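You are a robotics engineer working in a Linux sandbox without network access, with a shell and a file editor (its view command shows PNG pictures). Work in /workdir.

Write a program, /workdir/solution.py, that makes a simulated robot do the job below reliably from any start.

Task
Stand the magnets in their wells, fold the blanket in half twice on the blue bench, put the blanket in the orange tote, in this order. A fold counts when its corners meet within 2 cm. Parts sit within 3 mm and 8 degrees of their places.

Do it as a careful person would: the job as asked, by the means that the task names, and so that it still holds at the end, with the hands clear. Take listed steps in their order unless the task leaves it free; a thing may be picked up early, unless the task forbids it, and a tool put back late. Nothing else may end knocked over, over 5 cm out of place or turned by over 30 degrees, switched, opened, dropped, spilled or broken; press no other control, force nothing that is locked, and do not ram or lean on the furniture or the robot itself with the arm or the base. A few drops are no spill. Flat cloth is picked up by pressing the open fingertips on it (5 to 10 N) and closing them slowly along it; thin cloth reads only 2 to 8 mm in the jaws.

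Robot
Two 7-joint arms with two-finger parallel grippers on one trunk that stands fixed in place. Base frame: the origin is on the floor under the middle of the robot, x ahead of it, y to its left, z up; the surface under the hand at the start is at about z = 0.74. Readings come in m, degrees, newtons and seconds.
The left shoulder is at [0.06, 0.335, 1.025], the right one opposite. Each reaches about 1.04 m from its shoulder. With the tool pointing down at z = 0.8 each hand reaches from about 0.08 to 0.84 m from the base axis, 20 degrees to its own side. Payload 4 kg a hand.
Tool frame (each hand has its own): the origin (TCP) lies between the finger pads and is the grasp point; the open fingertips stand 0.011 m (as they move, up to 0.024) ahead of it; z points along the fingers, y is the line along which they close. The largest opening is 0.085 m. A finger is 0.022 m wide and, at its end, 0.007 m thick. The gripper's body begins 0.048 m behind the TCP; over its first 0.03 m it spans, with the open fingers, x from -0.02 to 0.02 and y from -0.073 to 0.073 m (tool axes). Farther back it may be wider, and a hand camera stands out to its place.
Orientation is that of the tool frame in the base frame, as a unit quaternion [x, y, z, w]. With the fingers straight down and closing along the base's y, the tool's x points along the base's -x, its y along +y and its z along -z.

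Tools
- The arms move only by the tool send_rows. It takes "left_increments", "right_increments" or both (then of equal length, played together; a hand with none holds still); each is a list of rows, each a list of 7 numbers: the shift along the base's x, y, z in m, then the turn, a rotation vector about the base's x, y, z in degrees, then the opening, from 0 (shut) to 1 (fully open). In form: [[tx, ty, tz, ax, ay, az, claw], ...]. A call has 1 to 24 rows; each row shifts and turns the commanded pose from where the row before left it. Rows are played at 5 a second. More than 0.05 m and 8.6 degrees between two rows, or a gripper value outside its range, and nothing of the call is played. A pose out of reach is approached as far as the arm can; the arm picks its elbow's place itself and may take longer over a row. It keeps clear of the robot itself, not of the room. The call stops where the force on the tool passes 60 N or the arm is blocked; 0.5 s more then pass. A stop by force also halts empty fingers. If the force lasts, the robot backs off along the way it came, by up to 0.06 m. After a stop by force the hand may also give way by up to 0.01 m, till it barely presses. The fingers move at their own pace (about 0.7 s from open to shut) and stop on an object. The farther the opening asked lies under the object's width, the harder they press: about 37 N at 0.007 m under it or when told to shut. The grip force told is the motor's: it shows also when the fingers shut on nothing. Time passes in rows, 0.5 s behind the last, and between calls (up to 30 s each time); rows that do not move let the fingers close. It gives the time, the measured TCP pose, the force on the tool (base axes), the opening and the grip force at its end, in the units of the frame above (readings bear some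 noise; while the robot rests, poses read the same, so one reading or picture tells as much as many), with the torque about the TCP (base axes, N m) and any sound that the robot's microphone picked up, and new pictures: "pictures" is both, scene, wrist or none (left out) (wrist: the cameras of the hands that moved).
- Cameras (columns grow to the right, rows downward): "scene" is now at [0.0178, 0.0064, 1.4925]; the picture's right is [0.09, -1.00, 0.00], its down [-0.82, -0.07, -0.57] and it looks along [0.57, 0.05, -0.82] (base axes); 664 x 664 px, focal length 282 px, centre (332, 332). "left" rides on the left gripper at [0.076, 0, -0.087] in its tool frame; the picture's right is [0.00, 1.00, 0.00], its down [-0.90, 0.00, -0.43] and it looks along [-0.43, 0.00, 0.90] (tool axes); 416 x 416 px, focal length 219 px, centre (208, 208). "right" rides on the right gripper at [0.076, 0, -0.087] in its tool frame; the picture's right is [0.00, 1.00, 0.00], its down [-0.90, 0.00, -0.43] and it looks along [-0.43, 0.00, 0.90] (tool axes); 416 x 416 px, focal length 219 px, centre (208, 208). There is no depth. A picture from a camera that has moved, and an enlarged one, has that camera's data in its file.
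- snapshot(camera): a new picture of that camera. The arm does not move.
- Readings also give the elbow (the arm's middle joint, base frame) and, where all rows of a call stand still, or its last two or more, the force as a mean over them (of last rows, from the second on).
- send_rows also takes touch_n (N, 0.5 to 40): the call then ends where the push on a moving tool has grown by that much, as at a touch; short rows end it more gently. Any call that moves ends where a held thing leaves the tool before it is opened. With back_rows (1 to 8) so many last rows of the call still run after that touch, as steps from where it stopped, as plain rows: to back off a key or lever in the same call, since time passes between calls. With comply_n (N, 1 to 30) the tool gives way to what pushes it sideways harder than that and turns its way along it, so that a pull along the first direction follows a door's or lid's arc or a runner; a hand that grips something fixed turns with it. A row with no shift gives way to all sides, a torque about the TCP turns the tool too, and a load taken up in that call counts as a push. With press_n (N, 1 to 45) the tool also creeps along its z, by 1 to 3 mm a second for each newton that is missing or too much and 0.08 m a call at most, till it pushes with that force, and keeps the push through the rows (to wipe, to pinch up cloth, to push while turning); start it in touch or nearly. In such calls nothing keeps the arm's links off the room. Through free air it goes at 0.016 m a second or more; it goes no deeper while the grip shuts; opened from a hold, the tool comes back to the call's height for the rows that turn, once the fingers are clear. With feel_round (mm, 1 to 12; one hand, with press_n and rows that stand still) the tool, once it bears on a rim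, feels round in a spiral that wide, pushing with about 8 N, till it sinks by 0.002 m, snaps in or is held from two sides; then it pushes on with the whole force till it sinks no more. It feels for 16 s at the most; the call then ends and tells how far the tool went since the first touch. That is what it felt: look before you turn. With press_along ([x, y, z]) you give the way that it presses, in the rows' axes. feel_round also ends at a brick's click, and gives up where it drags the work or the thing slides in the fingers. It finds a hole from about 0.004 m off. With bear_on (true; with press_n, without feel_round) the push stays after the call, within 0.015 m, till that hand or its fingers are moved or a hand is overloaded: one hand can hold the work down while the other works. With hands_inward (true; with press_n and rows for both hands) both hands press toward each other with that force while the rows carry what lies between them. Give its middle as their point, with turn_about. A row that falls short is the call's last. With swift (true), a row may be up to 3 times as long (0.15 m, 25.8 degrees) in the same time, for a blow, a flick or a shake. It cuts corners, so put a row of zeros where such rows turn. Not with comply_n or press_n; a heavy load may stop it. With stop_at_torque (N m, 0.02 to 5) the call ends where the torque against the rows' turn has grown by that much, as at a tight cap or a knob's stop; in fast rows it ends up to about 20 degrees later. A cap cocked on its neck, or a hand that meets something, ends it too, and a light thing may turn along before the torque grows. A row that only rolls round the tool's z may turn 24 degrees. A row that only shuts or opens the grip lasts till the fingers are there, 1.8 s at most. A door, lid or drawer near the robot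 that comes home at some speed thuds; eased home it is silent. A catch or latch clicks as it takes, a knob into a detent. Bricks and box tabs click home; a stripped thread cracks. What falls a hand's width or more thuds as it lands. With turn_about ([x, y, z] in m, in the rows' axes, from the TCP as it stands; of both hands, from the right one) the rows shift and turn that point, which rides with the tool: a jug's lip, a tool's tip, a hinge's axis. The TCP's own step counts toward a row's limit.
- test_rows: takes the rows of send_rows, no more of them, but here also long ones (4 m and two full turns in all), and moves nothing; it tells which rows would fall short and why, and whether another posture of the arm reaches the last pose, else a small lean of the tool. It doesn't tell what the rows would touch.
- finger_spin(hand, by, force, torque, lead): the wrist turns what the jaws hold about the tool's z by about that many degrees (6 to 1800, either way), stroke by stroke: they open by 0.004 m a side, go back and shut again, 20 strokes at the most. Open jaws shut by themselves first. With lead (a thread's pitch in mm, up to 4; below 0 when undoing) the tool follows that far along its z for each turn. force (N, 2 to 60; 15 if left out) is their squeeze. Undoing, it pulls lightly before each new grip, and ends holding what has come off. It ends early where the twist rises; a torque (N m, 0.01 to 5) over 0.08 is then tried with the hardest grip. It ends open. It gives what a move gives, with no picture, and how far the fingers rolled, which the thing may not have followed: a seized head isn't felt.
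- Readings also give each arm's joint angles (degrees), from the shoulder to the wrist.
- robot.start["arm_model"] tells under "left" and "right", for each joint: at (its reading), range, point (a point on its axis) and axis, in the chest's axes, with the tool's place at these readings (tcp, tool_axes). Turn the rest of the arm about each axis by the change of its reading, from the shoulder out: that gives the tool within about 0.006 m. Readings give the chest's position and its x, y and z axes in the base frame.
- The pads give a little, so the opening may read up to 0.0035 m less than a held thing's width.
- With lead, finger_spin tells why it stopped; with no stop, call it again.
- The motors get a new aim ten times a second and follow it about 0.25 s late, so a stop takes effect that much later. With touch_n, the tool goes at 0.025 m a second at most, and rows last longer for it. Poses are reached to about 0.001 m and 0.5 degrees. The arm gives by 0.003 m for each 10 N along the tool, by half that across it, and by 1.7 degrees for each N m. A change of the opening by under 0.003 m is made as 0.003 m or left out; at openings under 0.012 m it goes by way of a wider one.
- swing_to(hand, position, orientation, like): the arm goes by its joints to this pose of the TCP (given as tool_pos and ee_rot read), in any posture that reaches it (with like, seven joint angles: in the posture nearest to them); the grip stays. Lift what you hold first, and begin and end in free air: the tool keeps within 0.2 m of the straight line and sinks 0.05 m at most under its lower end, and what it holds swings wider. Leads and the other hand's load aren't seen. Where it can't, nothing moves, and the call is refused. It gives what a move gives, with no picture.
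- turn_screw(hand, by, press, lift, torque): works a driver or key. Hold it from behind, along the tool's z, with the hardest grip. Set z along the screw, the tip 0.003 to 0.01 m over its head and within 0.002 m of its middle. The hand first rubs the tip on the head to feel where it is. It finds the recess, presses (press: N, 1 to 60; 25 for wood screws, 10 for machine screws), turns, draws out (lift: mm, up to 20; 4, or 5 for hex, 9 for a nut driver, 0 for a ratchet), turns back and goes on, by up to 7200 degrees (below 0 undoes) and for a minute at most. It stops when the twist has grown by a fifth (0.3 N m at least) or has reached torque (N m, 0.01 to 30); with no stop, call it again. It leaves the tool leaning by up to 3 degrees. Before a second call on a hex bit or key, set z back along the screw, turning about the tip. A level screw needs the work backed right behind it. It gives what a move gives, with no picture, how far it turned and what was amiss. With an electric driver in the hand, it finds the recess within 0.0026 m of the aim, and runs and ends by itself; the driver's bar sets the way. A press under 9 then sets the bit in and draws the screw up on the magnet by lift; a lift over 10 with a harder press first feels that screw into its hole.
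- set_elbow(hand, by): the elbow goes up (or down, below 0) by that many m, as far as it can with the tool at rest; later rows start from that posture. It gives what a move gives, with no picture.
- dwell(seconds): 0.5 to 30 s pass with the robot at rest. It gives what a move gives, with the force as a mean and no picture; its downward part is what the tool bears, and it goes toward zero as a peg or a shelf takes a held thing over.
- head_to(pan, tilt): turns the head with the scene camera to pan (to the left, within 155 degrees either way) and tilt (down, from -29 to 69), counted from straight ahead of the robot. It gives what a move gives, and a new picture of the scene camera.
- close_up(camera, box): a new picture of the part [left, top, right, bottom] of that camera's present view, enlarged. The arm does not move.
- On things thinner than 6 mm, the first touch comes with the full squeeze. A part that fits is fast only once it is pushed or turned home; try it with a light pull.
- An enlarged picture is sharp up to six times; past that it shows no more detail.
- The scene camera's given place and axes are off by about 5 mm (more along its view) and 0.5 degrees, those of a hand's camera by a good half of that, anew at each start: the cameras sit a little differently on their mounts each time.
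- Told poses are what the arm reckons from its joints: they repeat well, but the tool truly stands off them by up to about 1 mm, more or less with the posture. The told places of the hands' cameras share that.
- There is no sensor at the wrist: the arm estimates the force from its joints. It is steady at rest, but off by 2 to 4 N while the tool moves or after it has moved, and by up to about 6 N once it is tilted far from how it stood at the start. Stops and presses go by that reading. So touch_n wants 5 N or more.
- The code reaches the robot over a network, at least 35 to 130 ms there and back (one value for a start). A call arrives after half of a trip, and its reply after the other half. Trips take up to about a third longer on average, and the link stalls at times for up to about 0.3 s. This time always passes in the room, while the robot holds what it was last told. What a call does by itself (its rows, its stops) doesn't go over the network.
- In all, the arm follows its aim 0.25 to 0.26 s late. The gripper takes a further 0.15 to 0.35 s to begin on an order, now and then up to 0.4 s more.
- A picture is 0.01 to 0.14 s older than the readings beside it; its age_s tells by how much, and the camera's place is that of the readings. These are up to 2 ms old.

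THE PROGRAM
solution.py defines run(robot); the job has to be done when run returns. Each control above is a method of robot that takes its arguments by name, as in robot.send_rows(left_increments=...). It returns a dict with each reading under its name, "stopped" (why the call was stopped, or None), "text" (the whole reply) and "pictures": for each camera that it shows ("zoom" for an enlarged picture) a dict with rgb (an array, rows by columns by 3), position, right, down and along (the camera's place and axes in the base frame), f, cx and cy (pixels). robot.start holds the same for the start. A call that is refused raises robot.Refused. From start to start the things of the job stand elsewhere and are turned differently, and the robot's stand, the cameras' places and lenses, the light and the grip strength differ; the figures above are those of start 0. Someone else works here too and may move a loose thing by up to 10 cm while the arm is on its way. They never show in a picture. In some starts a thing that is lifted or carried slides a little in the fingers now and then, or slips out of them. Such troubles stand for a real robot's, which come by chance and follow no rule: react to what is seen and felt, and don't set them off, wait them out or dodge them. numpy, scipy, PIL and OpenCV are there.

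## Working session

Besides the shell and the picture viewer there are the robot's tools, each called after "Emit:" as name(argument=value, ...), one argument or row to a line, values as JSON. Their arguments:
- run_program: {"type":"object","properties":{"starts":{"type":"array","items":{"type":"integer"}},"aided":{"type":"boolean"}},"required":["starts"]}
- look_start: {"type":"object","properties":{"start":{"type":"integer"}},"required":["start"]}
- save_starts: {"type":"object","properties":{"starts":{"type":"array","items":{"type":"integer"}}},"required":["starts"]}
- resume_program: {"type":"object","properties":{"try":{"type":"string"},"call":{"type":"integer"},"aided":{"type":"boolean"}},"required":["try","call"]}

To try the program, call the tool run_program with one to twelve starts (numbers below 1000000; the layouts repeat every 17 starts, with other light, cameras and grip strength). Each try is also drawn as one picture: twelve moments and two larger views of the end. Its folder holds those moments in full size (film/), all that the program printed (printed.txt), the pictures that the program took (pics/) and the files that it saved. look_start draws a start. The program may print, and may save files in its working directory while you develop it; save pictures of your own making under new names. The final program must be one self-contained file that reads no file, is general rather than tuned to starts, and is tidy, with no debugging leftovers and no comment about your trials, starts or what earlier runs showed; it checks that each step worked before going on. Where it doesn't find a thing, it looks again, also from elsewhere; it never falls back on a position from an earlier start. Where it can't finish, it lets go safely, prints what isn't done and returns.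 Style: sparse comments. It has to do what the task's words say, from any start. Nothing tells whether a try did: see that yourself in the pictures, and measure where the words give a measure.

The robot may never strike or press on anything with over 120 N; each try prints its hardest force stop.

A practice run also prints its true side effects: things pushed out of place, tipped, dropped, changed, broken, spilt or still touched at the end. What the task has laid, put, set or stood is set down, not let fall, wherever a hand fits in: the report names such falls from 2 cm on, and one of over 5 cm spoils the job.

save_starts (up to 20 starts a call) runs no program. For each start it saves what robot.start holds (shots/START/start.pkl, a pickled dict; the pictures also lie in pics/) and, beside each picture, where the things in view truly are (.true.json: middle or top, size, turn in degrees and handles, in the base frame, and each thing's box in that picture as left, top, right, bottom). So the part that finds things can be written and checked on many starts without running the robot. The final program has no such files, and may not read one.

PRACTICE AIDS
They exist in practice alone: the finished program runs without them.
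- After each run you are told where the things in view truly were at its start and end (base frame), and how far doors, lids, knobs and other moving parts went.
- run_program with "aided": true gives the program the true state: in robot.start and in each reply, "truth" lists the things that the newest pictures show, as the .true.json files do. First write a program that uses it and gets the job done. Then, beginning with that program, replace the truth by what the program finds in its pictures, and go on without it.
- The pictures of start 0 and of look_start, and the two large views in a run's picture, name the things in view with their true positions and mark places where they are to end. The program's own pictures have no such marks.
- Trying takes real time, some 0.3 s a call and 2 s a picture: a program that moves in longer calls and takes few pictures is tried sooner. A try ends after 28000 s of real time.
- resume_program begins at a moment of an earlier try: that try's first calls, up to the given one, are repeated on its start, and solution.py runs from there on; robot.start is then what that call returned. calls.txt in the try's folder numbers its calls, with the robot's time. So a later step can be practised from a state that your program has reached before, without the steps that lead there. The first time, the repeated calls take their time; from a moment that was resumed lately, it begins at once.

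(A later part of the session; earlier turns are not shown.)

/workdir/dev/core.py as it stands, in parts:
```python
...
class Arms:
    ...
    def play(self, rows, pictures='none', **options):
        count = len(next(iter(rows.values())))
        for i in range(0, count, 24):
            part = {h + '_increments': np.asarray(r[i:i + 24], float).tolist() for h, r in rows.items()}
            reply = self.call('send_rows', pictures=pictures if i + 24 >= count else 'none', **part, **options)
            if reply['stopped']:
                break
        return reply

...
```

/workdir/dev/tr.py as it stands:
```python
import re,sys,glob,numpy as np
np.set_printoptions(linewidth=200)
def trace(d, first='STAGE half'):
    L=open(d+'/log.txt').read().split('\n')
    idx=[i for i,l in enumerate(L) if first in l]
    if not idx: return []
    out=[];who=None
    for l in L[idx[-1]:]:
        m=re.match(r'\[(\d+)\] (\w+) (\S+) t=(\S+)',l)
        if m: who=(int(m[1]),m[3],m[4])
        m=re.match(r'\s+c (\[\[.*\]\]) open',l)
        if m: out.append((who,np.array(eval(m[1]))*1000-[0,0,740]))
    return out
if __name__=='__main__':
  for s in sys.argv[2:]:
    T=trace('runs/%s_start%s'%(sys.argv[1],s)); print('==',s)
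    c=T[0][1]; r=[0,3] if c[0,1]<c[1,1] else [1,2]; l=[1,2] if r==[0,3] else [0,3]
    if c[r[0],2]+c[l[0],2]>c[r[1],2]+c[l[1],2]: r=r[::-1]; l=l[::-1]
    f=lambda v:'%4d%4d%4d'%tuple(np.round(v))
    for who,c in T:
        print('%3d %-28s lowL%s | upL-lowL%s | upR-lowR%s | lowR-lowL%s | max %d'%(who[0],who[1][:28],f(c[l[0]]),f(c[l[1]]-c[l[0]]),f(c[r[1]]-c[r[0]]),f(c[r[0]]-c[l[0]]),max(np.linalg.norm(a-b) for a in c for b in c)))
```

```bash
cd /workdir && cat dev/cloth.py | tail -n +421
```

```text
                return False
        return True

    def pinch(self, hand, q, opening):
        self.gather({hand: q}, opening)
        return self.lift(hand)

    def beside(self, hand, q, cost):
        """The best of a hand's choices, with the other hand where it is."""
        cost = cost + self.layout.hazard({hand: q, OTHER[hand]: self.arms.pose(OTHER[hand])})
        return q.reshape(-1, 6)[cost.argmin()]

    def carry(self, station, width, turn=30):
        """Lifts both hands a little and brings them side by side."""
        goals = self.layout.pair(next(self.layout.abreast([station], width, turn)))[0]
        self.arms.glide({h: [in_reach(h, moved(self.arms.pose(h), 0.08 * UP)), goals[h]] for h in HANDS})
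        self.check_hold()

    def follow(self, track):
        """Lets the hanging piece come to rest, and lays it down through the last three stations."""
        track = [self.layout.pair(options)[0] for options in track]
        for part, step, rest in ((track[:-3], 0.04, 3), (track[-3:], 0.028, 0)):
            self.arms.glide({h: [p[h] for p in part] for h in HANDS}, step=step, rest=rest)
            print('follow', [self.arms.gap(h) for h in HANDS])
            self.check_hold()

    def sweep_off(self, hands, ahead, opening=0.026, rise=0.0):
        """Opens the fingers and brushes the gathered cloth down ahead of them."""
        arms = self.arms
        arms.grip(hands, opening)
        steps = ((0.006 + rise) * UP + ahead / 3, (0.008 + rise) * UP + ahead, 0.08 * UP + ahead)
        arms.glide({h: [in_reach(h, moved(arms.pose(h), d)) for d in steps] for h in hands}, step=0.02, close=True)

    def flatten(self, hand, wide, drift):
        """Opens the fingers while they bear on the cloth, which draws a ridge out flat."""
        self.arms.grip([hand], 0.012)
        self.arms.claw[hand] = wide / STROKE
        rows = np.c_[np.tile(drift / 6, (6, 1)), np.zeros((6, 3)), np.linspace(0.012, wide, 7)[1:] / STROKE]
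        self.arms.play({hand: np.r_[[[0] * 6 + [0.012 / STROKE]] * 3, rows]}, press_n=5, press_along=[0, 0, -1])

    def span(self):
        return norm(self.arms.tip('left') - self.arms.tip('right'))

    def stretch(self, most):
        """Draws the hands apart until the cloth is taut; gives the span."""
        arms = self.arms
        along = unit(arms.tip('left') - arms.tip('right'))
        for _ in range(3):
            more = max(most - self.span(), 0.004) / 2 * along
            reply = arms.glide({h: [moved(arms.pose(h), SIDE[h] * more)] for h in HANDS}, step=0.01, ease=False, touch_n=7)
            if not reply['stopped'] or np.subtract(reply['right_ft_force'], reply['left_ft_force']) @ along > 4:
                break
        print('stretch', self.span())
        self.check_hold()
        return self.span()

    def let_go(self):
        self.arms.grip(HANDS, 0.078)
        self.arms.rise(*HANDS, z=TOP + 0.1)

    def put_down(self):
        """Sets whatever is held aloft down on the free bench, and opens the hands."""
        arms, f = self.arms, self.layout.flaps.shifted(0.25)
        holders = [h for h in HANDS if arms.holds(h)]
        if any(arms.tip(h)[2] > TOP + 0.1 for h in holders):
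            self.expect(f.origin, 0.5)
            with contextlib.suppress(Setback):
                if len(holders) == 2:
                    for up in (0.4, 0.06):
                        self.carry(f.shifted(0, up), min(self.span(), 0.3))
                else:
                    hand, = holders
                    arms.withdraw(OTHER[hand])
                    arms.go(hand, *(dangling(hand, at(p, TOP + up))[0]
                                    for p, up in ((arms.tip(hand), 0.55), (f.origin, 0.55), (f.origin, 0.06))))
        self.let_go()

    # From the heap to the flat sheet

    def take_any(self, outline, extra):
        """Pinches the heap at its most pointed end, or a folded piece at its free corners."""
        rim = outline.rim[::8]
        lobes = [outline.lobe(p) for p in rim]
        spots = rim + (0.03 + 1.5 * extra) * np.array([inward for _, inward in lobes])
        hand = nearer(outline.centre)
        q, cost = easiest(hand, spots, swing=30)
        cost += 3 * np.array([share for share, _ in lobes]) - 2 * norm(rim - outline.centre)
        cost += (self.bench.read(self.bench.space, q) < 0.04) + 3 * (abs(self.bench.tote.outside(q)) < 0.05)
        if self.free_corner is not None:
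            cost += 10 * apart(rim, self.free_corner)
            self.free_corner = None
        self.arms.reach({hand: in_reach(hand, moved(q[cost.argmin()], 0.12 * UP))})
        if not self.pinch(hand, q[cost.argmin()], JAWS + extra):
            raise Setback('could not pick up the blanket')
        return hand

    def peek(self, hand, f, length, width):
        """The outline in a part of the bench, as the free hand sees it."""
        self.arms.claw[hand] = 1.0
        self.arms.rise(hand, z=TOP + 0.1)
        view = self.arms.view_from(hand, self.beside(hand, *sightings(hand, f.box(length, width))))
        return Outline(view, self.bench, f.origin, 0.3)

    def end_grip(self, hand, point, az, swing):
        """A pose with the low edges of the fingertips astride a point, facing along a line either way."""
        return on_edge(self.beside(hand, *choices(hand, np.tile(point, (2, 1)), az + np.array([0, 180]), 10, (-20, 40), swing)))

    def take_tail(self, holder):
        """Lets the blanket hang, trails its lowest end over the bench, and pinches that with the other hand."""
        arms, taker, f = self.arms, OTHER[holder], self.layout.tails[holder]
        back, extra, trailed = 0, 0, False
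        for _ in range(4):
            if not trailed:
                arms.withdraw(taker)
                top, *rest = (dangling(holder, p)[0] for p in trail_tail(f, back))
                arms.go(holder, in_reach(holder, dangling(holder, at(arms.tip(holder), top[2]))[0]), top, rest=3)
                self.expect(f(0.1), 0.5)
                self.check_hold(holder)
                arms.go(holder, *rest, step=0.035)
            self.check_hold(holder)
            outline = self.peek(taker, f.shifted(0.08), 0.36, 0.22)
            tip, edges = outline.corner(-f.ahead)
            inward = unit(sum(edges)) if edges else outline.lobe(tip)[1]
            q = self.end_grip(taker, tip + (0.031 + extra) * inward, heading(inward), 30)
            print('tail', f.local(tip), heading(inward) - f.az, bool(edges), strain(taker, q), q[3:])
            trailed = strain(taker, q) < 2
            if not trailed:
                back = np.clip(back + f.local(tip)[0] - 0.08, 0, 0.24)
            elif self.pinch(taker, q, 0.044 + extra):
                return
            else:
                extra += 0.008
        raise Setback('could not pinch the trailing end')

    def holds_diagonal(self):
        self.carry(self.layout.flaps.shifted(0.22, 0.22), min(self.span(), 0.42))
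        return self.stretch(DIAGONAL) > DIAGONAL - 0.105

    def take_flap(self):
        """Lays the two free corners on the bench and changes one hand over to one; tells whether that worked."""
        arms, f, picker = self.arms, self.layout.flaps, self.layout.picker
        self.follow(self.layout.abreast(haul_flaps(f), self.span() - 0.02))
        self.expect(f(0.2), 0.5)
        arms.grip([picker], STROKE)
        kept = at(arms.tip(OTHER[picker]), TOP)
        for extra in (0, 0.004, 0.008):
            outline = self.peek(picker, Frame(f(0.12, SIDE[picker] * 0.04), f.az), 0.26, 0.36)
            corners = [outline.corner(way(f.az + 180 - SIDE[picker] * turn)) for turn in (30, 15, 45, 0, -25)]
            print('flap', [(np.round(f.local(tip), 3), bool(edges), round(apart(tip, kept), 3)) for tip, edges in corners])
            corners = [(tip, edges) for tip, edges in corners if edges and f.local(tip)[0] < 0.2]
            if not corners:
                break
            tip, edges = max(corners, key=lambda corner: apart(corner[0], kept))
            across, along = sorted(edges, key=lambda edge: edge @ (kept - tip))
            q = self.end_grip(picker, tip + (HEM + extra) * across + (INSET + extra) * along, heading(along), 15)
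            if strain(picker, q) < 3 and self.pinch(picker, q, 0.044 + extra):
                return True
        return False

    def shed_flap(self):
        """Lifts the new corner steeply over the old one, so that the other flap slides off the edge between them."""
        high = self.layout.picker
        low = OTHER[high]
        foot, length = self.arms.tip(low), self.span() + 0.02
        out = unit(at(self.arms.tip(high) - foot, 0))
        goals, cost = self.layout.pair({low: choices(low, foot, heading(out), 35, (0, 50), 90),
                                        high: choices(high, foot + length * (0.35 * out + 0.94 * UP), None, 40, (0, 70), 45)})
        print('shed', cost, goals)
        with contextlib.suppress(Setback):
            self.arms.glide({low: [self.arms.pose(low), goals[low]], high: [moved(self.arms.pose(high), 0.06 * UP), goals[high]]}, rest=2)
        print('follow', [self.arms.gap(h) for h in HANDS])

    def holds_edge(self):
        self.shed_flap()
        self.carry(self.layout.rough.shifted(0, 0.4), min(self.span(), SHORT - 0.11), 60)
        return SHORT - 0.115 < self.stretch(LONG - 0.025) < LONG - 0.032

    def lay_down(self, stations, whereabouts):
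        """Lets go of the edge that was drawn through some stations."""
        self.drawn = unit(at(stations[-1].origin - stations[0].origin, 0))
        self.whereabouts = whereabouts
        self.let_go()

    def lay_by_edge(self):
        span, f = self.span() - 0.012, self.layout.rough
        if span > SHORT - 0.03:
            middle = Frame(f(0, SIDE[self.layout.picker] * (LONG - 0.1 - span) / 2), f.az)
            stations, size = trail(middle, -1, SHORT, 0.04), (SHORT, LONG)
        else:
            (stations, f), size = self.layout.plan_short_lay(span), (LONG, SHORT)
        self.follow(self.layout.abreast(stations, span, 60))
        self.lay_down(stations, f.box(*np.add(size, 0.06)))

    def lay_roughly(self, holder):
        """Goes hand over hand by the lowest end to two opposite corners, then to an edge, and lays the blanket down."""
        for _ in range(10):
            try:
                self.take_tail(holder)
                holder = OTHER[holder]
                if self.holds_diagonal():
                    holder = self.layout.picker
                    if self.take_flap() and self.holds_edge():
                        return self.lay_by_edge()
            except Setback as setback:
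                print('SETBACK', setback, self.arms.now['time'])
                if not any(map(self.arms.holds, HANDS)):
                    raise
            holder = holder if self.arms.holds(holder) else OTHER[holder]
        raise Setback('could not get hold of an edge')

    def spread(self, grips, stations, whereabouts):
        """Takes the blanket by an edge and draws it out flat."""
        self.arms.reach({h: moved(q, 0.07 * UP) for h, q in grips.items()})
        self.gather(grips, 0.044)
        self.take_along(stations)
        self.lay_down(stations, whereabouts)

    def find(self):
        """The outline of the whole blanket."""
        for size in (0.5, 0.6, 0.6):
            try:
                outline = self.inspect(self.whereabouts)
            except Setback:
                self.expect(survey_bench(self.arms, self.bench.tote).heap, size)
                continue
            centre, sides, turn = cv2.minAreaRect(outline.rim[:, :2].astype(np.float32))
            hidden = (~outline.view.unscreened(outline.rim)).mean()
            print('found', hidden, sides)
            self.whereabouts = Frame(np.r_[centre, TOP], turn).box(*(np.array(sides) + 0.06 + 0.3 * hidden))
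            if hidden < 0.1 + 2 * (size - 0.5):
                return outline
        raise Setback('got no clear view of the blanket')

    def flat_corners(self, outline):
        """The corners, those of the surer end first, if the blanket lies flat; else None.

        The end that trailed last is sure. The other may then be tucked in, for it drops open when it hangs.
        """
        _, sides, turn = cv2.minAreaRect(outline.rim[:, :2].astype(np.float32))
        f = Frame(np.tile(outline.centre, (2, 1)), turn + 90 * (sides[0] < sides[1]) + np.array([0, 180]))
        if abs(np.sort(sides) - (SHORT, LONG)).max() > 0.065:
            return None
        corners, strays = outline.corners(f.az[self.layout.astride(f, SHORT)[1].argmin()])
        trailed = abs(f.ahead[0] @ self.drawn) > 0.8
        doubts = corners[0] @ self.drawn if trailed else [outline.roughness(*corners[:, end]) for end in (0, 1)]
        corners = corners[:, np.argsort(doubts)]
        lengths, widths = norm(corners[:, 0] - corners[:, 1]) - LONG, norm(corners[0] - corners[1]) - SHORT
        blunt = norm(outline.rim - corners[..., None, :]).min(-1) * outline.view.unscreened(corners)
        print('size', 1000 * lengths, 1000 * widths, 1000 * strays, 1000 * blunt.ravel(), [outline.roughness(*corners[:, end]) for end in (0, 1)], corners[..., :2].ravel())
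        if (lengths.max() > 0.015 or lengths.min() < (-0.065 if trailed else -0.012) or (abs(widths) > (0.012, 0.025)).any()
                or blunt[:, 0].max() > 0.009 or strays[2:].max() > 0.005):
            return None
        corners[:, 1] = corners[:, 0] + LONG * unit(corners[:, 1] - corners[:, 0])
        return corners

    def spreads(self, outline):
        """Plans for drawing the blanket out again, best first; not by the edge that was held last, which may hide a tuck."""
        plans = [(blemish, self.layout.plan_spread(ends, *size)) for blemish, ends, *size in outline.hems()
                 if line(*ends).ahead @ self.drawn > -0.7]
        return [plan[1:] for _, plan in sorted(plans, key=lambda p: p[0] + p[1][0] / 15) if plan[0] < 40]

    def unfold(self, afresh):
        """Works on the blanket, by how it looks, until it lies flat; gives its corners."""
        spreads = failures = 0
        for round_ in range(20):
            try:
                outline = self.find()
                with contextlib.suppress(Setback):
                    corners = self.flat_corners(outline)
                    if corners is not None and round_ >= afresh:
                        return corners
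                plans = self.spreads(outline) if spreads < 5 else []
                if len(plans) > failures // 2:
                    spreads += 1
                    self.spread(*plans[failures // 2])
                    print('STAGE spread', self.arms.now['time'])
                else:
                    spreads = 0
                    self.lay_roughly(self.take_any(outline, 0.008 * (failures % 3)))
                    print('STAGE rough', self.arms.now['time'])
                failures = 0
            except Setback as setback:
                print('SETBACK', setback, self.arms.now['time'])
                failures += 1
                self.put_down()
        raise Setback('could not lay the blanket flat')

    # Folding

    def inspect(self, points, z=TOP + 0.002):
        return Outline(self.arms.overlook(points), self.bench, points.mean(0), z=z)

    def measure(self, f, length, width, z=TOP + 0.002):
        """The corners of the piece, which must lie flat and be of the given size."""
        self.whereabouts = f.box(length + 0.08, width + 0.08)
        self.free_corner = f(-length / 2, -SIDE[self.layout.scooper] * width / 2)
        corners, strays = self.inspect(self.whereabouts, z).corners(f.az)
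        lengths, widths = norm(corners[:, 0] - corners[:, 1]) - length, norm(corners[0] - corners[1]) - width
        print('size', 1000 * lengths, 1000 * widths, 1000 * strays, corners[..., :2].ravel())
        if max(abs(lengths).max(), abs(widths).max()) > 0.03:
            raise Setback('the blanket does not lie as it should')
        return corners

    def refine(self, corners):
        """Corrects each side's corners by how the hand over that side sees the surer end."""
        f, width = midline(corners)
        options = {h: choices(h, q[:3] + 0.2 * UP, q[3], q[4], (-20, 40)) for h, q in self.layout.astride(f, width)[0].items()}
        reply = self.arms.reach(self.layout.pair(options)[0], 'wrist')
        for h, side in zip(HANDS, corners):
            with contextlib.suppress(Setback):
                outline = Outline(self.arms.look(h, reply), self.bench, f.origin, 0.35)
                shift = outline.edge(Frame(side[0], f.az), -SIDE[h] * np.array([0.02, 0.11]), 0.015)[0].origin - side[0]
                print('refine', h, round(1000 * shift @ f.ahead, 1))
                side += shift

    def take_along(self, stations):
        """Lifts the pinched line, so that the plies hang together, and lays them down through the stations."""
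        grips = {h: self.arms.pose(h) for h in HANDS}
        if not self.lift(*HANDS):
            raise Setback('could not pinch the crease')
        self.follow(self.layout.track(line(*(at(grips[h][:3], TOP) for h in HANDS)), grips, stations))

    def fold_once(self, corners):
        """Folds the long way, by the crease; gives the place of the folded piece."""
        with contextlib.suppress(Setback):
            self.refine(corners)
        f, width = midline(corners)
        grips = self.layout.astride(f, width)[0]
        stations, half = self.layout.plan_half(f)
        if max(apart(self.arms.tip(h), grips[h][:3]) for h in HANDS) > 0.05:
            self.arms.reach({h: moved(q, 0.07 * UP) for h, q in grips.items()})
        self.gather(grips, 0.042)
        self.take_along(stations)
        self.sweep_off(HANDS, 0.03 * half.ahead)
        return half

    def take_corners(self, flap):
        """Lifts the crease's end with one hand, and slides the other along the raised side edge to the loose corners."""
        arms, holder, scooper = self.arms, flap.holder, flap.scooper
        grip = flap.grip(*flap.ACROSS)[0]
        low, raised, eased, out = (flap.pose(*p, grip[4] / 2 + lean, bank) for *p, lean, bank in (
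            (-0.024, 0.055, 0.06, 15, 10), (-0.058, 0.052, 0.1, 25, 20), (-0.04, 0.052, 0.075, 18, 20), (-0.028, 0.052, 0.035, 12, 12)))
        above, beside, entry, under = (flap.scoop(-0.105, *p, 12, 40, 0.06) for p in (
            (-0.08, 0.13), (-0.04, 0.036), (-0.03, 0.016), (0.03, 0.014)))
        arms.reach({holder: moved(grip, 0.07 * UP), scooper: above})
        self.gather({holder: grip}, 0.062, drift=0.022 * flap.inward)
        if not self.lift(holder):
            raise Setback('could not pinch the crease')
        arms.glide({holder: [low, raised], scooper: [above, above]}, step=0.02, openings={scooper: 0.06})
        arms.go(scooper, beside, entry, step=0.03, close=True)
        if arms.go(scooper, under, step=0.012, close=True, touch_n=10)['stopped']:
            raise Setback('the finger did not get under the edge')
        along = dict(step=0.012, ease=False, close=True)
        arms.glide({holder: [eased], scooper: [flap.scoop(-0.15, 0.023, 0.016, 10, 25, 0.045)]}, openings={scooper: 0.045}, **along)
        end = (0.022 - flap.length, 0.017, 0.014, 5, 0)
        arms.glide({holder: [out], scooper: [flap.scoop(*end, 0.025)]}, openings={scooper: 0.025}, **along)
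        down = pose(flap(-0.024, 0.052, 0.008 + 0.00018 * abs(grip[4])), *grip[3:])
        arms.glide({holder: [out, down], scooper: [flap.scoop(*end, 0)] * 2}, step=0.008, ease=False, openings={scooper: 0}, close=True)
        self.flatten(holder, 0.06, -0.022 * flap.inward)
        print('pinch', arms.gap(holder), arms.gap(scooper), arms.tip(scooper))
        if arms.gap(scooper) < TWO_PLIES:
            raise Setback('did not get both corners')

    def take_tab(self, flap):
        """Looks at the side edge and rolls up the crease's end; gives the flap as it lies now, and how its corner is held."""
        arms, holder = self.arms, flap.holder
        for _ in range(2):
            arms.claw[holder] = 1.0
            tilt = flap.grip(*flap.ROLL)[0][4]
            ways = moved(arms.pose(holder), 0.07 * UP), flap.pose(-0.115, 0.04, 0.15, tilt - 5, 0, 90)
            view = arms.look(holder, arms.go(holder, *ways, pictures='wrist', close=True))
            end = Outline(view, self.bench, flap(0, 0.03), 0.1).corner(flap.f.ahead - flap.inward)[0]
            print('end', flap.f.local(end))
            flap = Flap(Frame(end, flap.f.az), flap.scooper, flap.length)
            grip = flap.grip(*flap.ROLL)[0]
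            arms.go(holder, moved(grip, 0.06 * UP), close=True)
            self.gather({holder: grip}, 0.056, drift=-0.026 * flap.f.ahead)
            if self.lift(holder):
                return flap, *self.held_corner(view, flap.scooper)
        raise Setback('could not roll up the crease')

    def held_corner(self, view, hand):
        """How far the held corner stands out behind the fingers' middle, and how deep it lies between them."""
        x, _, z = axes(self.arms.pose(hand))
        behind, deep = np.mgrid[0.013:0.07:0.001, 0:0.05:0.001]
        cloth = view.sample(view.yellow(), self.arms.tip(hand) - behind[..., None] * x - deep[..., None] * z) > 0.5
        print('cloth', cloth.sum(0), cloth.sum(1))
        if cloth.sum() < 20:
            return 0.01, 0.024
        return 0.0125 + 0.001 * cloth[:, 3:15].sum(0).max(), 0.001 * cloth.sum(1).max()

    def brush(self, hand, along, aside=np.zeros(3)):
        """Opens the fingers, and wipes what they held flat with the one behind it."""
        q = self.arms.pose(hand)
        lean = np.r_[0, 0, 0.0004, 0, 0, axes(q)[1] @ unit(along)]
        low = at(q, TOP + 0.008 + 0.00018 * abs(q[4]))
        self.arms.go(hand, moved(q, 0.02 * unit(along)) + 3 * lean, step=0.005, ease=False, openings={hand: 0.04}, close=True)
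        self.arms.go(hand, moved(low, 0.55 * along + aside / 3) + 6 * lean, moved(low, along + aside) + 10 * lean,
                     moved(low, along + aside + 0.04 * UP) + 15 * lean, step=0.015, ease=False, close=True)

    def leave(self, flap):
        """Lets the edge go where it was."""
        arms = self.arms
        arms.grip([flap.scooper], 0.04)
        arms.go(flap.scooper, *(moved(arms.pose(flap.scooper), up * UP - 0.06 * flap.inward) for up in (0.03, 0.14)), close=True)
        if arms.holds(flap.holder):
            arms.go(flap.holder, flap.pose(-0.02, 0.045, 0.02, arms.pose(flap.holder)[4] / 2, 0), step=0.02)
            self.sweep_off([flap.holder], -0.05 * flap.inward, 0.03)
        arms.rise(flap.holder)

    def through(self, track, **options):
        track = [self.layout.pair(choice)[0] for choice in track]
        reply = self.arms.glide({h: [p[h] for p in track] for h in HANDS}, close=True, **options)
        print('follow', [self.arms.gap(h) for h in HANDS])
        self.check_hold()
        return reply

    def turn_over(self, flap, overhang, depth):
        """Carries the side edge across and sets it on the other, as the hands' cameras show that; gives the packet's place."""
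        arms, drag = self.arms, self.layout.plan_drag(flap)[0]
        self.whereabouts = Frame(flap(-LONG / 4, SHORT / 2 - drag / 2), flap.f.az).box(0.35, 0.45 + drag)
        reply = self.through(flap.carrying(drag, overhang), step=0.025, pictures='wrist')
        far, near = (Outline(arms.look(h, reply), self.bench, flap(-0.1, SHORT - drag), 0.25).corner(flap.inward + s * flap.f.ahead)[0]
                     for h, s in ((flap.holder, 1), (flap.scooper, -1)))
        print('found', far, near, norm(far - near) - flap.length, drag, overhang, depth)
        if abs(norm(far - near) - flap.length) > 0.02:
            raise Setback('lost sight of the lower corners')
        flap = Flap(Frame(far, heading(far - near)), flap.scooper, norm(far - near)).shifted(SHORT)
        self.through(flap.landing(overhang, depth), step=0.02)
        self.sweep_off([flap.holder], 0.06 * flap.f.ahead, 0.009, -0.008)
        self.brush(flap.scooper, (0.034 + depth) * flap.inward, (0.003 - overhang) * flap.f.ahead)
        arms.rise(*HANDS, z=TOP + 0.12)
        return Frame(flap(-flap.length / 2, 0.75 * SHORT), flap.f.az)

    def edge_of(self, corners):
        far, near = corners[HANDS.index(self.layout.scooper)]
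        return Flap(Frame(far, heading(far - near)), self.layout.scooper, norm(far - near))

    def fold_again(self, half):
        """Turns the half on the tote's side over onto the other; gives the packet's place."""
        for _ in range(3):
            flap = self.edge_of(self.measure(half, LONG / 2, SHORT))
            try:
                self.take_corners(flap)
                hold = self.take_tab(flap)
            except Setback as setback:
                print('SETBACK', setback, self.arms.now['time'])
                self.leave(flap)
            else:
                return self.turn_over(*hold)
        raise Setback('could not take up the side edge')

    def check_packet(self, f, z=TOP + 0.002):
        """The corners of the twice folded blanket, which must meet."""
        corners = self.measure(f, LONG / 2, PACKET, z)
        return corners

    def take_packet(self, flap):
        """Lifts the last crease by its far end, and takes its middle between the scooper's fingers."""
        arms, holder, scooper = self.arms, flap.holder, flap.scooper
        grip = flap.grip(*flap.END)[0]
        low, raised = (flap.pose(*p, grip[4] / 2 + lean, bank) for *p, lean, bank in ((-0.035, 0.042, 0.05, 8, 10), (-0.05, 0.046, 0.1, 20, 20)))
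        above, *under = (flap.scoop(-0.12, *p, 10, 20, 0.06) for p in ((-0.06, 0.13), (-0.03, 0.05), (0.003, 0.022), (0.032, 0.02)))
        arms.reach({holder: moved(grip, 0.07 * UP), scooper: above})
        self.gather({holder: grip}, 0.06, 0.016, drift=0.024 * flap.inward)
        if not self.lift(holder):
            raise Setback('could not pinch the folded blanket')
        arms.glide({holder: [low, raised], scooper: [above, above]}, step=0.02, openings={scooper: 0.06}, close=True, pictures='both')
        arms.go(scooper, *under, step=0.02, close=True, pictures='both')
        arms.grip([scooper], 0)
        arms.glide({holder: [low], scooper: [flap.pose(-0.125, 0.05, 0.045, 10, -45)]}, step=0.02, close=True, pictures='both')
        print('pinch', arms.gap(holder), arms.gap(scooper), arms.tip(scooper))
        if arms.gap(scooper) < FOUR_PLIES:
            raise Setback('could not take up the folded blanket')
        arms.grip([holder], 0.05)
        arms.go(holder, moved(low, 0.1 * UP), arms.rest_pose(holder), close=True, pictures='both')

    def put_away(self, packet):
        """Draws the packet by its crease over the tote's rim."""
        arms, hand = self.arms, self.layout.scooper
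        self.bench.tote = survey_tote(arms, self.bench.tote)[0]
        for _ in range(3):
            flap = self.edge_of(self.check_packet(packet))
            try:
                self.take_packet(flap)
                break
            except Setback as setback:
                print('SETBACK', setback, self.arms.now['time'])
                self.leave(flap)
        self.check_hold(hand)
        place = self.place()
        bed = Flap(Frame(place(0, SIDE[hand] * PACKET / 2), place.az), hand)
        self.whereabouts = Frame((packet.origin + place.origin) / 2, packet.az).box(0.4, 0.55)
        arms.go(hand, flap.pose(-0.12, 0.035, 0.08, 10, -45), *(bed.pose(0, *p, 10, bank) for *p, bank in (
            (0.25, 0.08, -45), (0.13, 0.08, -45), (0.06, 0.05, -38), (0.042, 0.022, -30))), step=0.02, pictures='both')
        print('follow', [self.arms.gap(h) for h in HANDS])
        self.check_hold(hand)
        arms.grip([hand], 0.03)
        arms.go(hand, bed.pose(0, 0.012, 0.04, 10, -25), bed.pose(0, 0, 0.12, 10, -10), step=0.015)
        self.check_packet(place, TOP + FLOOR + 0.002)

    def fold_and_store(self):
        """Folds the blanket and lays it in the tote, starting over when a step fails."""
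        for attempt in range(5):
            corners = self.unfold(attempt > 0)
            print('STAGE flat', self.arms.now['time'])
            try:
                half = self.fold_once(corners)
                print('STAGE half', self.arms.now['time'])
                packet = self.fold_again(half)
                print('STAGE quarter', self.arms.now['time'])
                self.put_away(packet)
                print('STAGE done', self.arms.now['time'])
                return
            except Setback as setback:
                print('SETBACK', setback, self.arms.now['time'])
                self.put_down()
        raise Setback('the folds did not come out right')
```

Emit:
resume_program(
  try="068_start53",
  call=63,
  aided=true,
)

```text
start 53: the program ran to its end; ended at 272 s after 34 calls; force stops 0; side effects: none; picture: runs/086_start53/film.png
truly, at the start (base frame, m): magnet middle [0.494, -0.23, 0.757], turned -92.0 degrees; magnet middle [0.55, -0.253, 0.757], turned 2.0 degrees; magnet middle [0.622, -0.236, 0.757], turned -80.0 degrees; magnet middle [0.886, -0.148, 0.757], turned -121.0 degrees; magnet middle [0.778, -0.253, 0.757], turned -119.0 degrees; blanket middle [0.64, 0.321, 0.765], its own corners [[0.501, 0.353, 0.741], [0.606, 0.287, 0.741], [0.72, 0.382, 0.741], [0.679, 0.27, 0.756]], 19% lying open; blue bench top [0.725, 0.434, 0.74], turned 90.0 degrees; orange tote top [0.648, -0.065, 0.744], turned -90.0 degrees; small wire spool middle [0.55, -0.428, 0.769], turned -90.0 degrees; tote middle [0.62, -0.065, 0.756], turned -90.0 degrees; spool washer middle [0.66, -0.385, 0.745], turned -90.0 degrees; brake disc middle [0.66, -0.46, 0.745], turned -90.0 degrees
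truly, at the end (base frame, m): magnet middle [0.494, -0.23, 0.757], turned -92.0 degrees; magnet middle [0.55, -0.253, 0.757], turned 2.0 degrees; magnet middle [0.622, -0.236, 0.757], turned -80.0 degrees; magnet middle [0.886, -0.148, 0.757], turned -121.0 degrees; magnet middle [0.778, -0.253, 0.757], turned -119.0 degrees; blanket middle [0.612, 0.268, 0.747], its own corners [[0.486, 0.342, 0.741], [0.518, 0.303, 0.773], [0.536, 0.301, 0.772], [0.481, 0.333, 0.741]], 26% lying open; orange tote top [0.648, -0.065, 0.744], turned -90.0 degrees; fire grate middle [0.48, 0.7, 0.752], turned 0.0 degrees; tote middle [0.62, -0.065, 0.756], turned -90.0 degrees; flue top middle [0.6, 0.697, 0.75], turned -90.0 degrees
```

```bash
cd /workdir && grep -v '^     >' runs/086_start53/log.txt | sed 's/send_rows //; s/<fold_again[^ ]*//; s/real=[0-9]*//; s/q\[[^]]*\]//g' | cut -c1-220 | grep -v "room\|snapshot"; ls runs/086_start53/pics
```

```text
## rough [(476.4, 'left', 7.5), (1.4, 'right', 0.0)]
[1] reach t=192.8  scene+right+left | l [0.4345 0.6645 1.06  ] F[3.1, -0.9, -2.2] gap 0.0849 g0.0  | r [ 0.5572 -0.2761  1.0605] F[0.9, 0.6, -1.9] gap 0.0851 g0.1 
     c [[0.445, 0.477, 0.741], [0.434, 0.12, 0.741], [0.433, 0.114, 0.741], [0.441, 0.468, 0.741]] open 0.51 top 0.754
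[2] reach t=197.6   | l [0.5562 0.4404 0.7901] F[1.2, -0.3, -2.1] gap 0.0849 g0.1 
[3]  t=199.2   | l [0.5544 0.4392 0.7317] F[1.6, 0.0, -1.9] gap 0.0849 g0.0 
[4]  t=201.6   | l [0.5564 0.5116 0.7288] F[0.5, -3.7, 4.5] gap 0.0856 g1.8 
     c [[0.447, 0.548, 0.741], [0.435, 0.191, 0.741], [0.434, 0.185, 0.741], [0.442, 0.539, 0.741]] open 0.51 top 0.754
[5] rise t=203.6   | l [0.5548 0.5114 0.8756] F[0.1, -2.2, -0.5] gap 0.0849 g0.1 
     c [[0.447, 0.547, 0.741], [0.435, 0.191, 0.741], [0.434, 0.185, 0.741], [0.442, 0.539, 0.741]] open 0.51 top 0.753
[6] reach t=208.3  scene+left | l [0.4354 0.6655 1.0605] F[2.3, -1.8, 0.2] gap 0.0849 g0.0 
[7] reach<view_at<overlook<inspect<measure t=211.0  left | l [0.5142 0.3625 1.0289] F[1.4, -0.6, -2.5] gap 0.0849 g0.0 
## shift left None [0.9946 1.     0.9773]
## size [-4.8478 -5.5743] [-1.998   4.2245] [2.2371 0.851  0.7723 0.2266] [0.6752 0.5351 0.4426 0.5418 0.6658 0.1822 0.4339 0.1827]
##      TRUE [356, 6, 354, 9, 362, 348] [[447, 547, 1], [435, 191, 1], [434, 185, 1], [442, 539, 1]] top 0.753
[8] reach<take_corners t=214.4   | l [0.6571 0.2171 0.8103] F[-0.2, -1.4, 0.0] gap 0.0849 g0.0  | r [0.5429 0.1248 0.8819] F[1.0, 1.1, 1.7] gap 0.0851 g0.0 
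[9] gather<take_corners t=216.0   | l [0.6568 0.2175 0.7399] F[1.1, -1.6, 0.0] gap 0.0621 g0.0 
[10] gather<take_corners t=217.4   | l [0.6585 0.2171 0.7357] F[-0.6, -0.8, 5.8] gap 0.0628 g2.8 
     c [[0.448, 0.547, 0.741], [0.435, 0.191, 0.741], [0.434, 0.185, 0.741], [0.443, 0.538, 0.741]] open 0.51 top 0.753
[11] gather<take_corners t=219.5   | l [0.6599 0.236  0.742 ] F[1.4, -3.4, 9.1] gap 0.0113 g1.4 
     c [[0.454, 0.542, 0.741], [0.443, 0.185, 0.741], [0.443, 0.178, 0.741], [0.449, 0.533, 0.741]] open 0.49 top 0.762
## pinch [(0.0113, 9.1)]
##      TRUE [357, 7, 355, 10, 364, 348] [[454, 542, 1], [443, 185, 1], [443, 178, 1], [449, 533, 1]] top 0.762
[12] lift<take_corners t=221.1   | l [0.6589 0.2381 0.742 ] F[1.9, -2.1, 4.8] gap 0.0032 g29.8 
     c [[0.454, 0.542, 0.741], [0.444, 0.185, 0.741], [0.445, 0.177, 0.741], [0.449, 0.533, 0.741]] open 0.48 top 0.766
## lifted [(0.0032, 29.8)]
[13] lift<take_corners t=222.1   | l [0.6567 0.2393 0.761 ] F[1.4, -1.2, -0.8] gap 0.0032 g30.3 
     c [[0.454, 0.542, 0.741], [0.443, 0.186, 0.741], [0.444, 0.178, 0.741], [0.449, 0.533, 0.741]] open 0.48 top 0.781
## lifted [(0.0032, 30.3)]
[14] take_corners t=224.4   | l [0.608  0.2342 0.8403] F[1.8, -0.5, -2.7] gap 0.0032 g29.8  | r [0.5435 0.1239 0.882 ] F[0.9, 0.3, 3.4] gap 0.0605 g0.0 
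     c [[0.469, 0.538, 0.741], [0.418, 0.184, 0.741], [0.418, 0.177, 0.741], [0.463, 0.53, 0.741]] open 0.45 top 0.853
[15] take_corners t=226.6   | r [0.5429 0.1745 0.7678] F[1.6, 0.2, 2.9] gap 0.0605 g0.0 
[16] take_corners t=229.8   | r [0.5428 0.2345 0.7656] F[1.3, 0.2, 0.8] gap 0.0605 g0.1 
     c [[0.469, 0.538, 0.741], [0.418, 0.184, 0.741], [0.419, 0.176, 0.741], [0.463, 0.53, 0.741]] open 0.45 top 0.853
[17] take_corners t=231.1   | l [0.6259 0.2342 0.8156] F[1.3, -0.4, -2.0] gap 0.0032 g30.2  | r [0.507  0.2215 0.7692] F[2.4, 0.7, 1.4] gap 0.0453 g0.0 
     c [[0.469, 0.538, 0.741], [0.417, 0.185, 0.741], [0.417, 0.177, 0.742], [0.463, 0.53, 0.741]] open 0.46 top 0.829
[18] take_corners t=233.1   | l [0.6375 0.2339 0.7746] F[1.3, -1.7, -0.2] gap 0.0032 g29.5  | r [0.4557 0.2085 0.763 ] F[1.6, 0.5, 1.4] gap 0.0248 g0.1 
     c [[0.469, 0.538, 0.741], [0.411, 0.191, 0.753], [0.412, 0.184, 0.76], [0.463, 0.53, 0.741]] open 0.47 top 0.789
[19] take_corners t=234.6   | l [0.642  0.2352 0.7481] F[0.3, -2.2, -0.5] gap 0.0032 g29.4  | r [0.4565 0.1992 0.7544] F[-0.9, 0.6, 1.1] gap 0.0028 g30.2 
     c [[0.469, 0.538, 0.741], [0.416, 0.191, 0.758], [0.418, 0.187, 0.768], [0.463, 0.53, 0.741]] open 0.47 top 0.77
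[20] grip<flatten<take_corners t=236.1   | l [0.6418 0.2349 0.7479] F[0.7, -1.5, -1.0] gap 0.012 g0.1 
     c [[0.469, 0.538, 0.741], [0.415, 0.192, 0.758], [0.418, 0.187, 0.768], [0.463, 0.53, 0.741]] open 0.47 top 0.77
[21] flatten<take_corners t=238.5   | l [0.6424 0.2123 0.7381] F[0.9, -1.8, -0.1] gap 0.06 g0.1 
     c [[0.469, 0.537, 0.741], [0.415, 0.192, 0.758], [0.418, 0.187, 0.768], [0.463, 0.529, 0.741]] open 0.49 top 0.768
## pinch 0.06 0.0028 [0.4563 0.1993 0.7543]
##      TRUE [349, 11, 346, 9, 354, 340] [[469, 537, 1], [415, 192, 18], [418, 187, 28], [463, 529, 1]] top 0.768
[22] take_tab t=242.4  left | l [0.5509 0.2226 0.8907] F[1.8, -2.4, -1.4] gap 0.0851 g0.0 
## shift left None [0.9946 1.     0.9773]
## end (-0.021655064343722167, -0.019767253638206823)
[23] take_tab t=244.2   | l [0.6276 0.1663 0.7995] F[0.5, -0.8, -1.8] gap 0.0851 g0.1 
     c [[0.469, 0.537, 0.741], [0.416, 0.192, 0.758], [0.418, 0.187, 0.768], [0.463, 0.529, 0.741]] open 0.5 top 0.768
[24] gather<take_tab t=245.8   | l [0.628  0.1682 0.7424] F[-0.2, -1.6, 0.7] gap 0.0559 g0.1 
     c [[0.469, 0.537, 0.741], [0.415, 0.192, 0.758], [0.418, 0.187, 0.768], [0.463, 0.529, 0.741]] open 0.5 top 0.768
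[25] gather<take_tab t=247.2   | l [0.629  0.168  0.7379] F[0.0, 0.0, 7.7] gap 0.0568 g1.9 
[26] gather<take_tab t=249.1   | l [0.6057 0.1682 0.7429] F[3.1, -1.7, 6.9] gap 0.0115 g2.4 
     c [[0.47, 0.537, 0.741], [0.415, 0.192, 0.758], [0.418, 0.187, 0.768], [0.464, 0.529, 0.741]] open 0.48 top 0.768
## pinch [(0.0115, 6.9)]
##      TRUE [349, 11, 346, 9, 354, 340] [[470, 537, 1], [415, 192, 18], [418, 187, 28], [464, 529, 1]] top 0.768
[27] lift<take_tab t=250.7   | l [0.6049 0.1678 0.7434] F[3.2, -2.1, 6.8] gap 0.0053 g21.1 
     c [[0.471, 0.538, 0.741], [0.415, 0.191, 0.758], [0.418, 0.187, 0.768], [0.465, 0.529, 0.741]] open 0.48 top 0.768
## lifted [(0.0053, 21.1)]
[28] lift<take_tab t=252.2   | l [0.6022 0.1682 0.7624] F[1.3, -1.7, -0.6] gap 0.0039 g29.7 
     c [[0.472, 0.538, 0.741], [0.416, 0.191, 0.758], [0.418, 0.187, 0.768], [0.465, 0.529, 0.741]] open 0.48 top 0.783
## lifted [(0.0039, 29.7)]
## cloth [24 24 24 23 23 24 23 23 25 25 25 25 25 24 24 24 23 22 14  4  3  0  0  0  0  0  0  0  0  0  0  0  0  0  0  0  0  0  0  0  0  0  0  0  0  0  0  0  0  0] [14 17 18 18 18 18 18 18 18 18 19 19 19 19 19 19 19 19 19 2
[29] through<turn_over t=258.5   | l [0.5707 0.1262 0.8934] F[1.6, -2.3, -0.3] gap 0.0037 g29.9  | r [0.4495 0.1258 0.8402] F[-0.6, 0.6, 0.1] gap 0.0023 g29.8 
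     c [[0.456, 0.331, 0.741], [0.41, 0.13, 0.829], [0.408, 0.131, 0.838], [0.451, 0.322, 0.741]] open 0.31 top 0.913
[30] through<turn_over t=261.4  right+left | l [0.5704 0.168  0.8798] F[-0.2, -1.2, -0.8] gap 0.0037 g29.8  | r [0.4499 0.1673 0.8402] F[1.8, 0.6, -2.0] gap 0.0023 g30.3 
     c [[0.455, 0.33, 0.741], [0.412, 0.172, 0.824], [0.409, 0.172, 0.833], [0.451, 0.321, 0.741]] open 0.31 top 0.9
## follow [0.0037, 0.0023]
##      TRUE [183, 9, 180, 9, 188, 174] [[455, 330, 1], [412, 172, 84], [409, 172, 93], [451, 321, 1]] top 0.9
## found [0.6859 0.3318 0.74  ] [0.4544 0.3279 0.74  ] -0.0003927808545321765 0.21 0.037500000000000006 0.021
##      TRUE [183, 9, 180, 9, 188, 174] [[455, 330, 1], [412, 172, 84], [409, 172, 93], [451, 321, 1]] top 0.9
[31] through<turn_over t=265.9   | l [0.6282 0.3207 0.7601] F[-4.6, -2.8, 0.8] gap 0.0037 g29.8  | r [0.4942 0.2997 0.7617] F[6.1, 2.0, -1.0] gap 0.0023 g30.1 
     c [[0.458, 0.337, 0.741], [0.454, 0.3, 0.766], [0.46, 0.311, 0.777], [0.454, 0.328, 0.741]] open 0.24 top 0.78
## follow [0.0037, 0.0023]
##      TRUE [44, 16, 40, 9, 44, 37] [[2, 18, -15], [-3, -19, 10], [4, -8, 21], [-3, 9, -15]] top 0.78
[32] grip<sweep_off<turn_over t=267.7   | l [0.6279 0.3209 0.7607] F[-0.3, -1.4, 0.2] gap 0.0053 g6.5 
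     c [[0.458, 0.337, 0.741], [0.451, 0.3, 0.766], [0.46, 0.315, 0.777], [0.453, 0.327, 0.741]] open 0.25 top 0.78
[33] sweep_off<turn_over t=270.5   | l [0.6788 0.3225 0.8308] F[-20.9, -3.5, -9.4] gap 0.0113 g8.0 
     c [[0.483, 0.342, 0.741], [0.47, 0.292, 0.775], [0.472, 0.305, 0.786], [0.479, 0.332, 0.741]] open 0.25 top 0.845
[34] brush<turn_over t=271.7   | r [0.4905 0.3149 0.7631] F[0.9, -0.6, -0.6] gap 0.032 g0.0 
     c [[0.486, 0.342, 0.741], [0.518, 0.304, 0.773], [0.536, 0.302, 0.772], [0.481, 0.333, 0.741]] open 0.26 top 0.778
## Traceback (most recent call last):
  File "solution.py", line 2009, in run
    f = b.fold_again(Frame(at(mid, TOP), 0.0))
  File "solution.py", line 1829, in fold_again
    return self.turn_over(*hold)
           ~~~~~~~~~~~~~~^^^^^^^
  File "solution.py", line 1810, in turn_over
    self.brush(flap.scooper, (0.034 + depth) * flap.inward, (0.003 - overhang) * flap.f.ahead)
    ~~~~~~~~~~^^^^^^^^^^^^^^^^^^^^^^^^^^^^^^^^^^^^^^^^^^^^^^^^^^^^^^^^^^^^^^^^^^^^^^^^^^^^^^^^
  File "solution.py", line 1776, in brush
    self.arms.go(hand, moved(q, 0.02 * unit(along)) + 3 * lean, step=0.005, ease=False, openings={hand: 0.04}, close=True)
    ~~~~~~~~~~~~^^^^^^^^^^^^^^^^^^^^^^^^^^^^^^^^^^^^^^^^^^^^^^^^^^^^^^^^^^^^^^^^^^^^^^^^^^^^^^^^^^^^^^^^^^^^^^^^^^^^^^^^^^
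  File "solution.py", line 462, in go
    return self.glide({hand: points}, **options)
           ~~~~~~~~~~^^^^^^^^^^^^^^^^^^^^^^^^^^^
  File "solution.py", line 458, in glide
    raise Setback('a hand did not get to its place')
<run_path>.Setback: a hand did not get to its place

087_left.json
087_left.png
087_right.json
087_right.png
088_left.json
088_left.png
088_right.json
088_right.png
088_scene.json
088_scene.png
094_left.json
094_left.png
094_scene.json
094_scene.png
095_left.json
095_left.png
112_left.json
112_left.png
122_left.json
122_left.png
122_right.json
122_right.png
```

View /workdir/runs/086_start53/film.png

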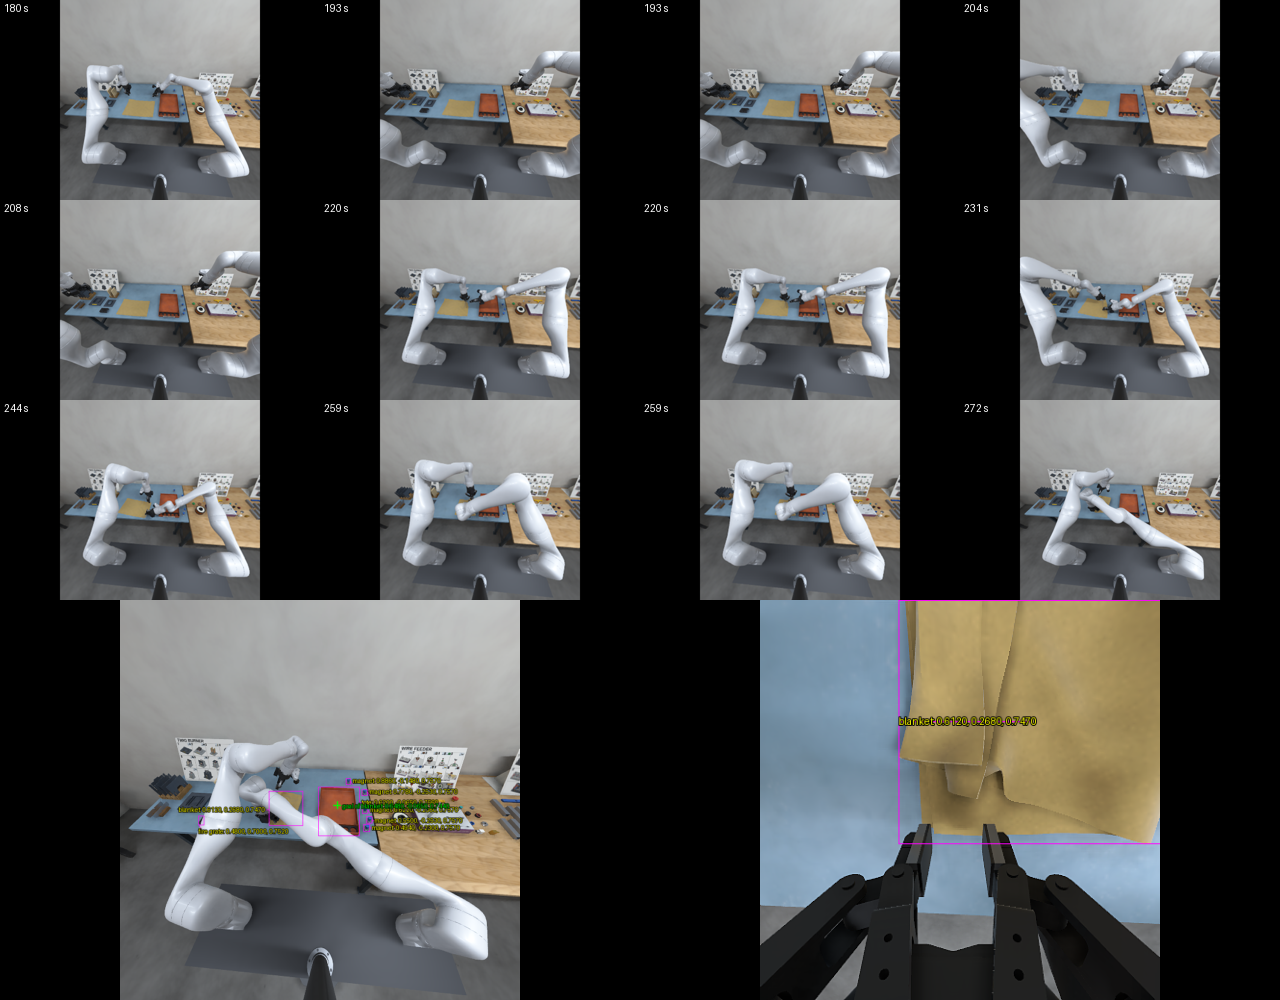

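```bash
cd /workdir && grep -n "def turn_over" -A32 dev/cloth_v082.py; grep -n "def landing" -A12 dev/cloth_v082.py; grep -n "def put_away" -A40 dev/cloth_v082.py; python3 dev/tr.py 082 2>/dev/null | head -5; grep "room" runs/086_start53/log.txt
```

```text
817:    def turn_over(self, flap, overhang, depth):
818-        """Carries the side edge across and sets it on the other, as the hands' cameras show that; gives the packet's place."""
819-        arms, drag = self.arms, self.layout.plan_drag(flap)[0]
820-        self.whereabouts = Frame(flap(-LONG / 4, SHORT / 2 - drag / 2), flap.f.az).box(0.35, 0.45 + drag)
821-        reply = self.through(flap.carrying(drag, overhang), step=0.025, pictures='wrist')
822-        inward = flap.sense * flap.f.left
823-        far, near = (Outline(arms.look(h, reply), self.bench, flap(-0.1, SHORT - drag), 0.25).corner(inward + s * flap.f.ahead)[0]
824-                     for h, s in ((flap.holder, 1), (flap.scooper, -1)))
825-        print('found', far, near, norm(far - near) - flap.length, drag, overhang, depth)
826-        if abs(norm(far - near) - flap.length) > 0.02:
827-            raise Setback('lost sight of the lower corners')
828-        flap = Flap(Frame(far, heading(far - near)), flap.scooper, norm(far - near)).shifted(SHORT)
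829-        self.through(flap.landing(overhang, depth), step=0.02)
830-        self.smooth_tab(flap)
831-        arms.go(flap.scooper, moved(arms.pose(flap.scooper), 0.028 * inward), step=0.005, openings={flap.scooper: 0.06}, close=True)
832-        arms.rise(*HANDS, z=TOP + 0.12)
833-        return Frame(flap(-flap.length / 2, 0.75 * SHORT), flap.f.az)
834-
835-    def fold_again(self, half):
836-        """Turns the half on the tote's side over onto the other; gives the packet's place."""
837-        for least in (FOUR_PLIES, TWO_PLIES, TWO_PLIES):
838-            far, near = self.measure(half, LONG / 2, SHORT)[HANDS.index(self.layout.scooper)]
839-            flap = Flap(Frame(far, heading(far - near)), self.layout.scooper, norm(far - near))
840-            try:
841-                hold = self.take_half(flap, least)
842-            except Setback as setback:
843-                print('SETBACK', setback, self.arms.now['time'])
844-                self.drop_half(flap)
845-            else:
846-                return self.turn_over(flap, *hold)
847-        raise Setback('could not take up the side edge')
848-
849-    def check_packet(self, f, z=TOP + 0.002):
195:    def landing(self, overhang=0.027, depth=0.024):
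196-        """The way on which the side edge comes down, a sheet's width inward."""
197-        yield self.options((SHORT - 0.11, SHORT - 0.11), (0.12, 0.07), -90, overhang, 0.03)
198-        yield self.options((SHORT - 0.03, SHORT - 0.025 - depth), (0.04, 0.032), -90, overhang, 0.025, 20, 15)
199-        for backs, ups in (((0.009, 0.002), (0.025, 0.02)), ((0.005, 0.001), (0.013, 0.012))):
200-            yield self.options((SHORT - backs[0], SHORT - backs[1] - depth), ups, -90, overhang - 0.001, 0.012, 10, 0)
201-
202-    def shifted(self, drag):
203-        return Flap(Frame(self(0, -drag), self.f.az), self.scooper, self.length)
204-
205-
206-class Layout:
207-    """Chooses places and hand poses that both arms reach with ease."""
868:    def put_away(self, packet):
869-        """Draws the packet by its crease over the tote's rim."""
870-        self.bench.tote = survey_tote(self.arms, self.bench.tote)[0]
871-        hand, track, ahead = self.take_packet(packet)
872-        self.whereabouts = Frame((packet.origin + self.bench.tote.origin) / 2, packet.az).box(0.4, 0.55)
873-        self.arms.go(hand, *track, step=0.02)
874-        print('follow', [self.arms.gap(h) for h in HANDS])
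875-        self.check_hold(hand)
876-        self.sweep_off([hand], 0.024 * ahead, 0.03)
877-        self.check_packet(self.place(), TOP + FLOOR + 0.002)
878-
879-    def fold_and_store(self):
880-        """Folds the blanket and lays it in the tote, starting over when a step fails."""
881-        for attempt in range(5):
882-            corners = self.unfold(attempt > 0)
883-            print('STAGE flat', self.arms.now['time'])
884-            try:
885-                half = self.fold_once(corners)
886-                print('STAGE half', self.arms.now['time'])
887-                packet = self.fold_again(half)
888-                print('STAGE quarter', self.arms.now['time'])
889-                self.put_away(packet)
890-                print('STAGE done', self.arms.now['time'])
891-                return
892-            except Setback as setback:
893-                print('SETBACK', setback, self.arms.now['time'])
894-                self.put_down()
895-        raise Setback('the folds did not come out right')
## room 0.5811236362243051
## room 0.060411187754906684
## room 0.003917328658050931
## room 0.004022798023672128
## room 0.037792164479110005
## room 0.08480392005456616
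## room 0.0818794630660368
## room 0.047394700980645715
## room 0.026835657288406395
## room 0.0171791742950987
## room -0.011703588039106858
## room 0.01043581333807743
```

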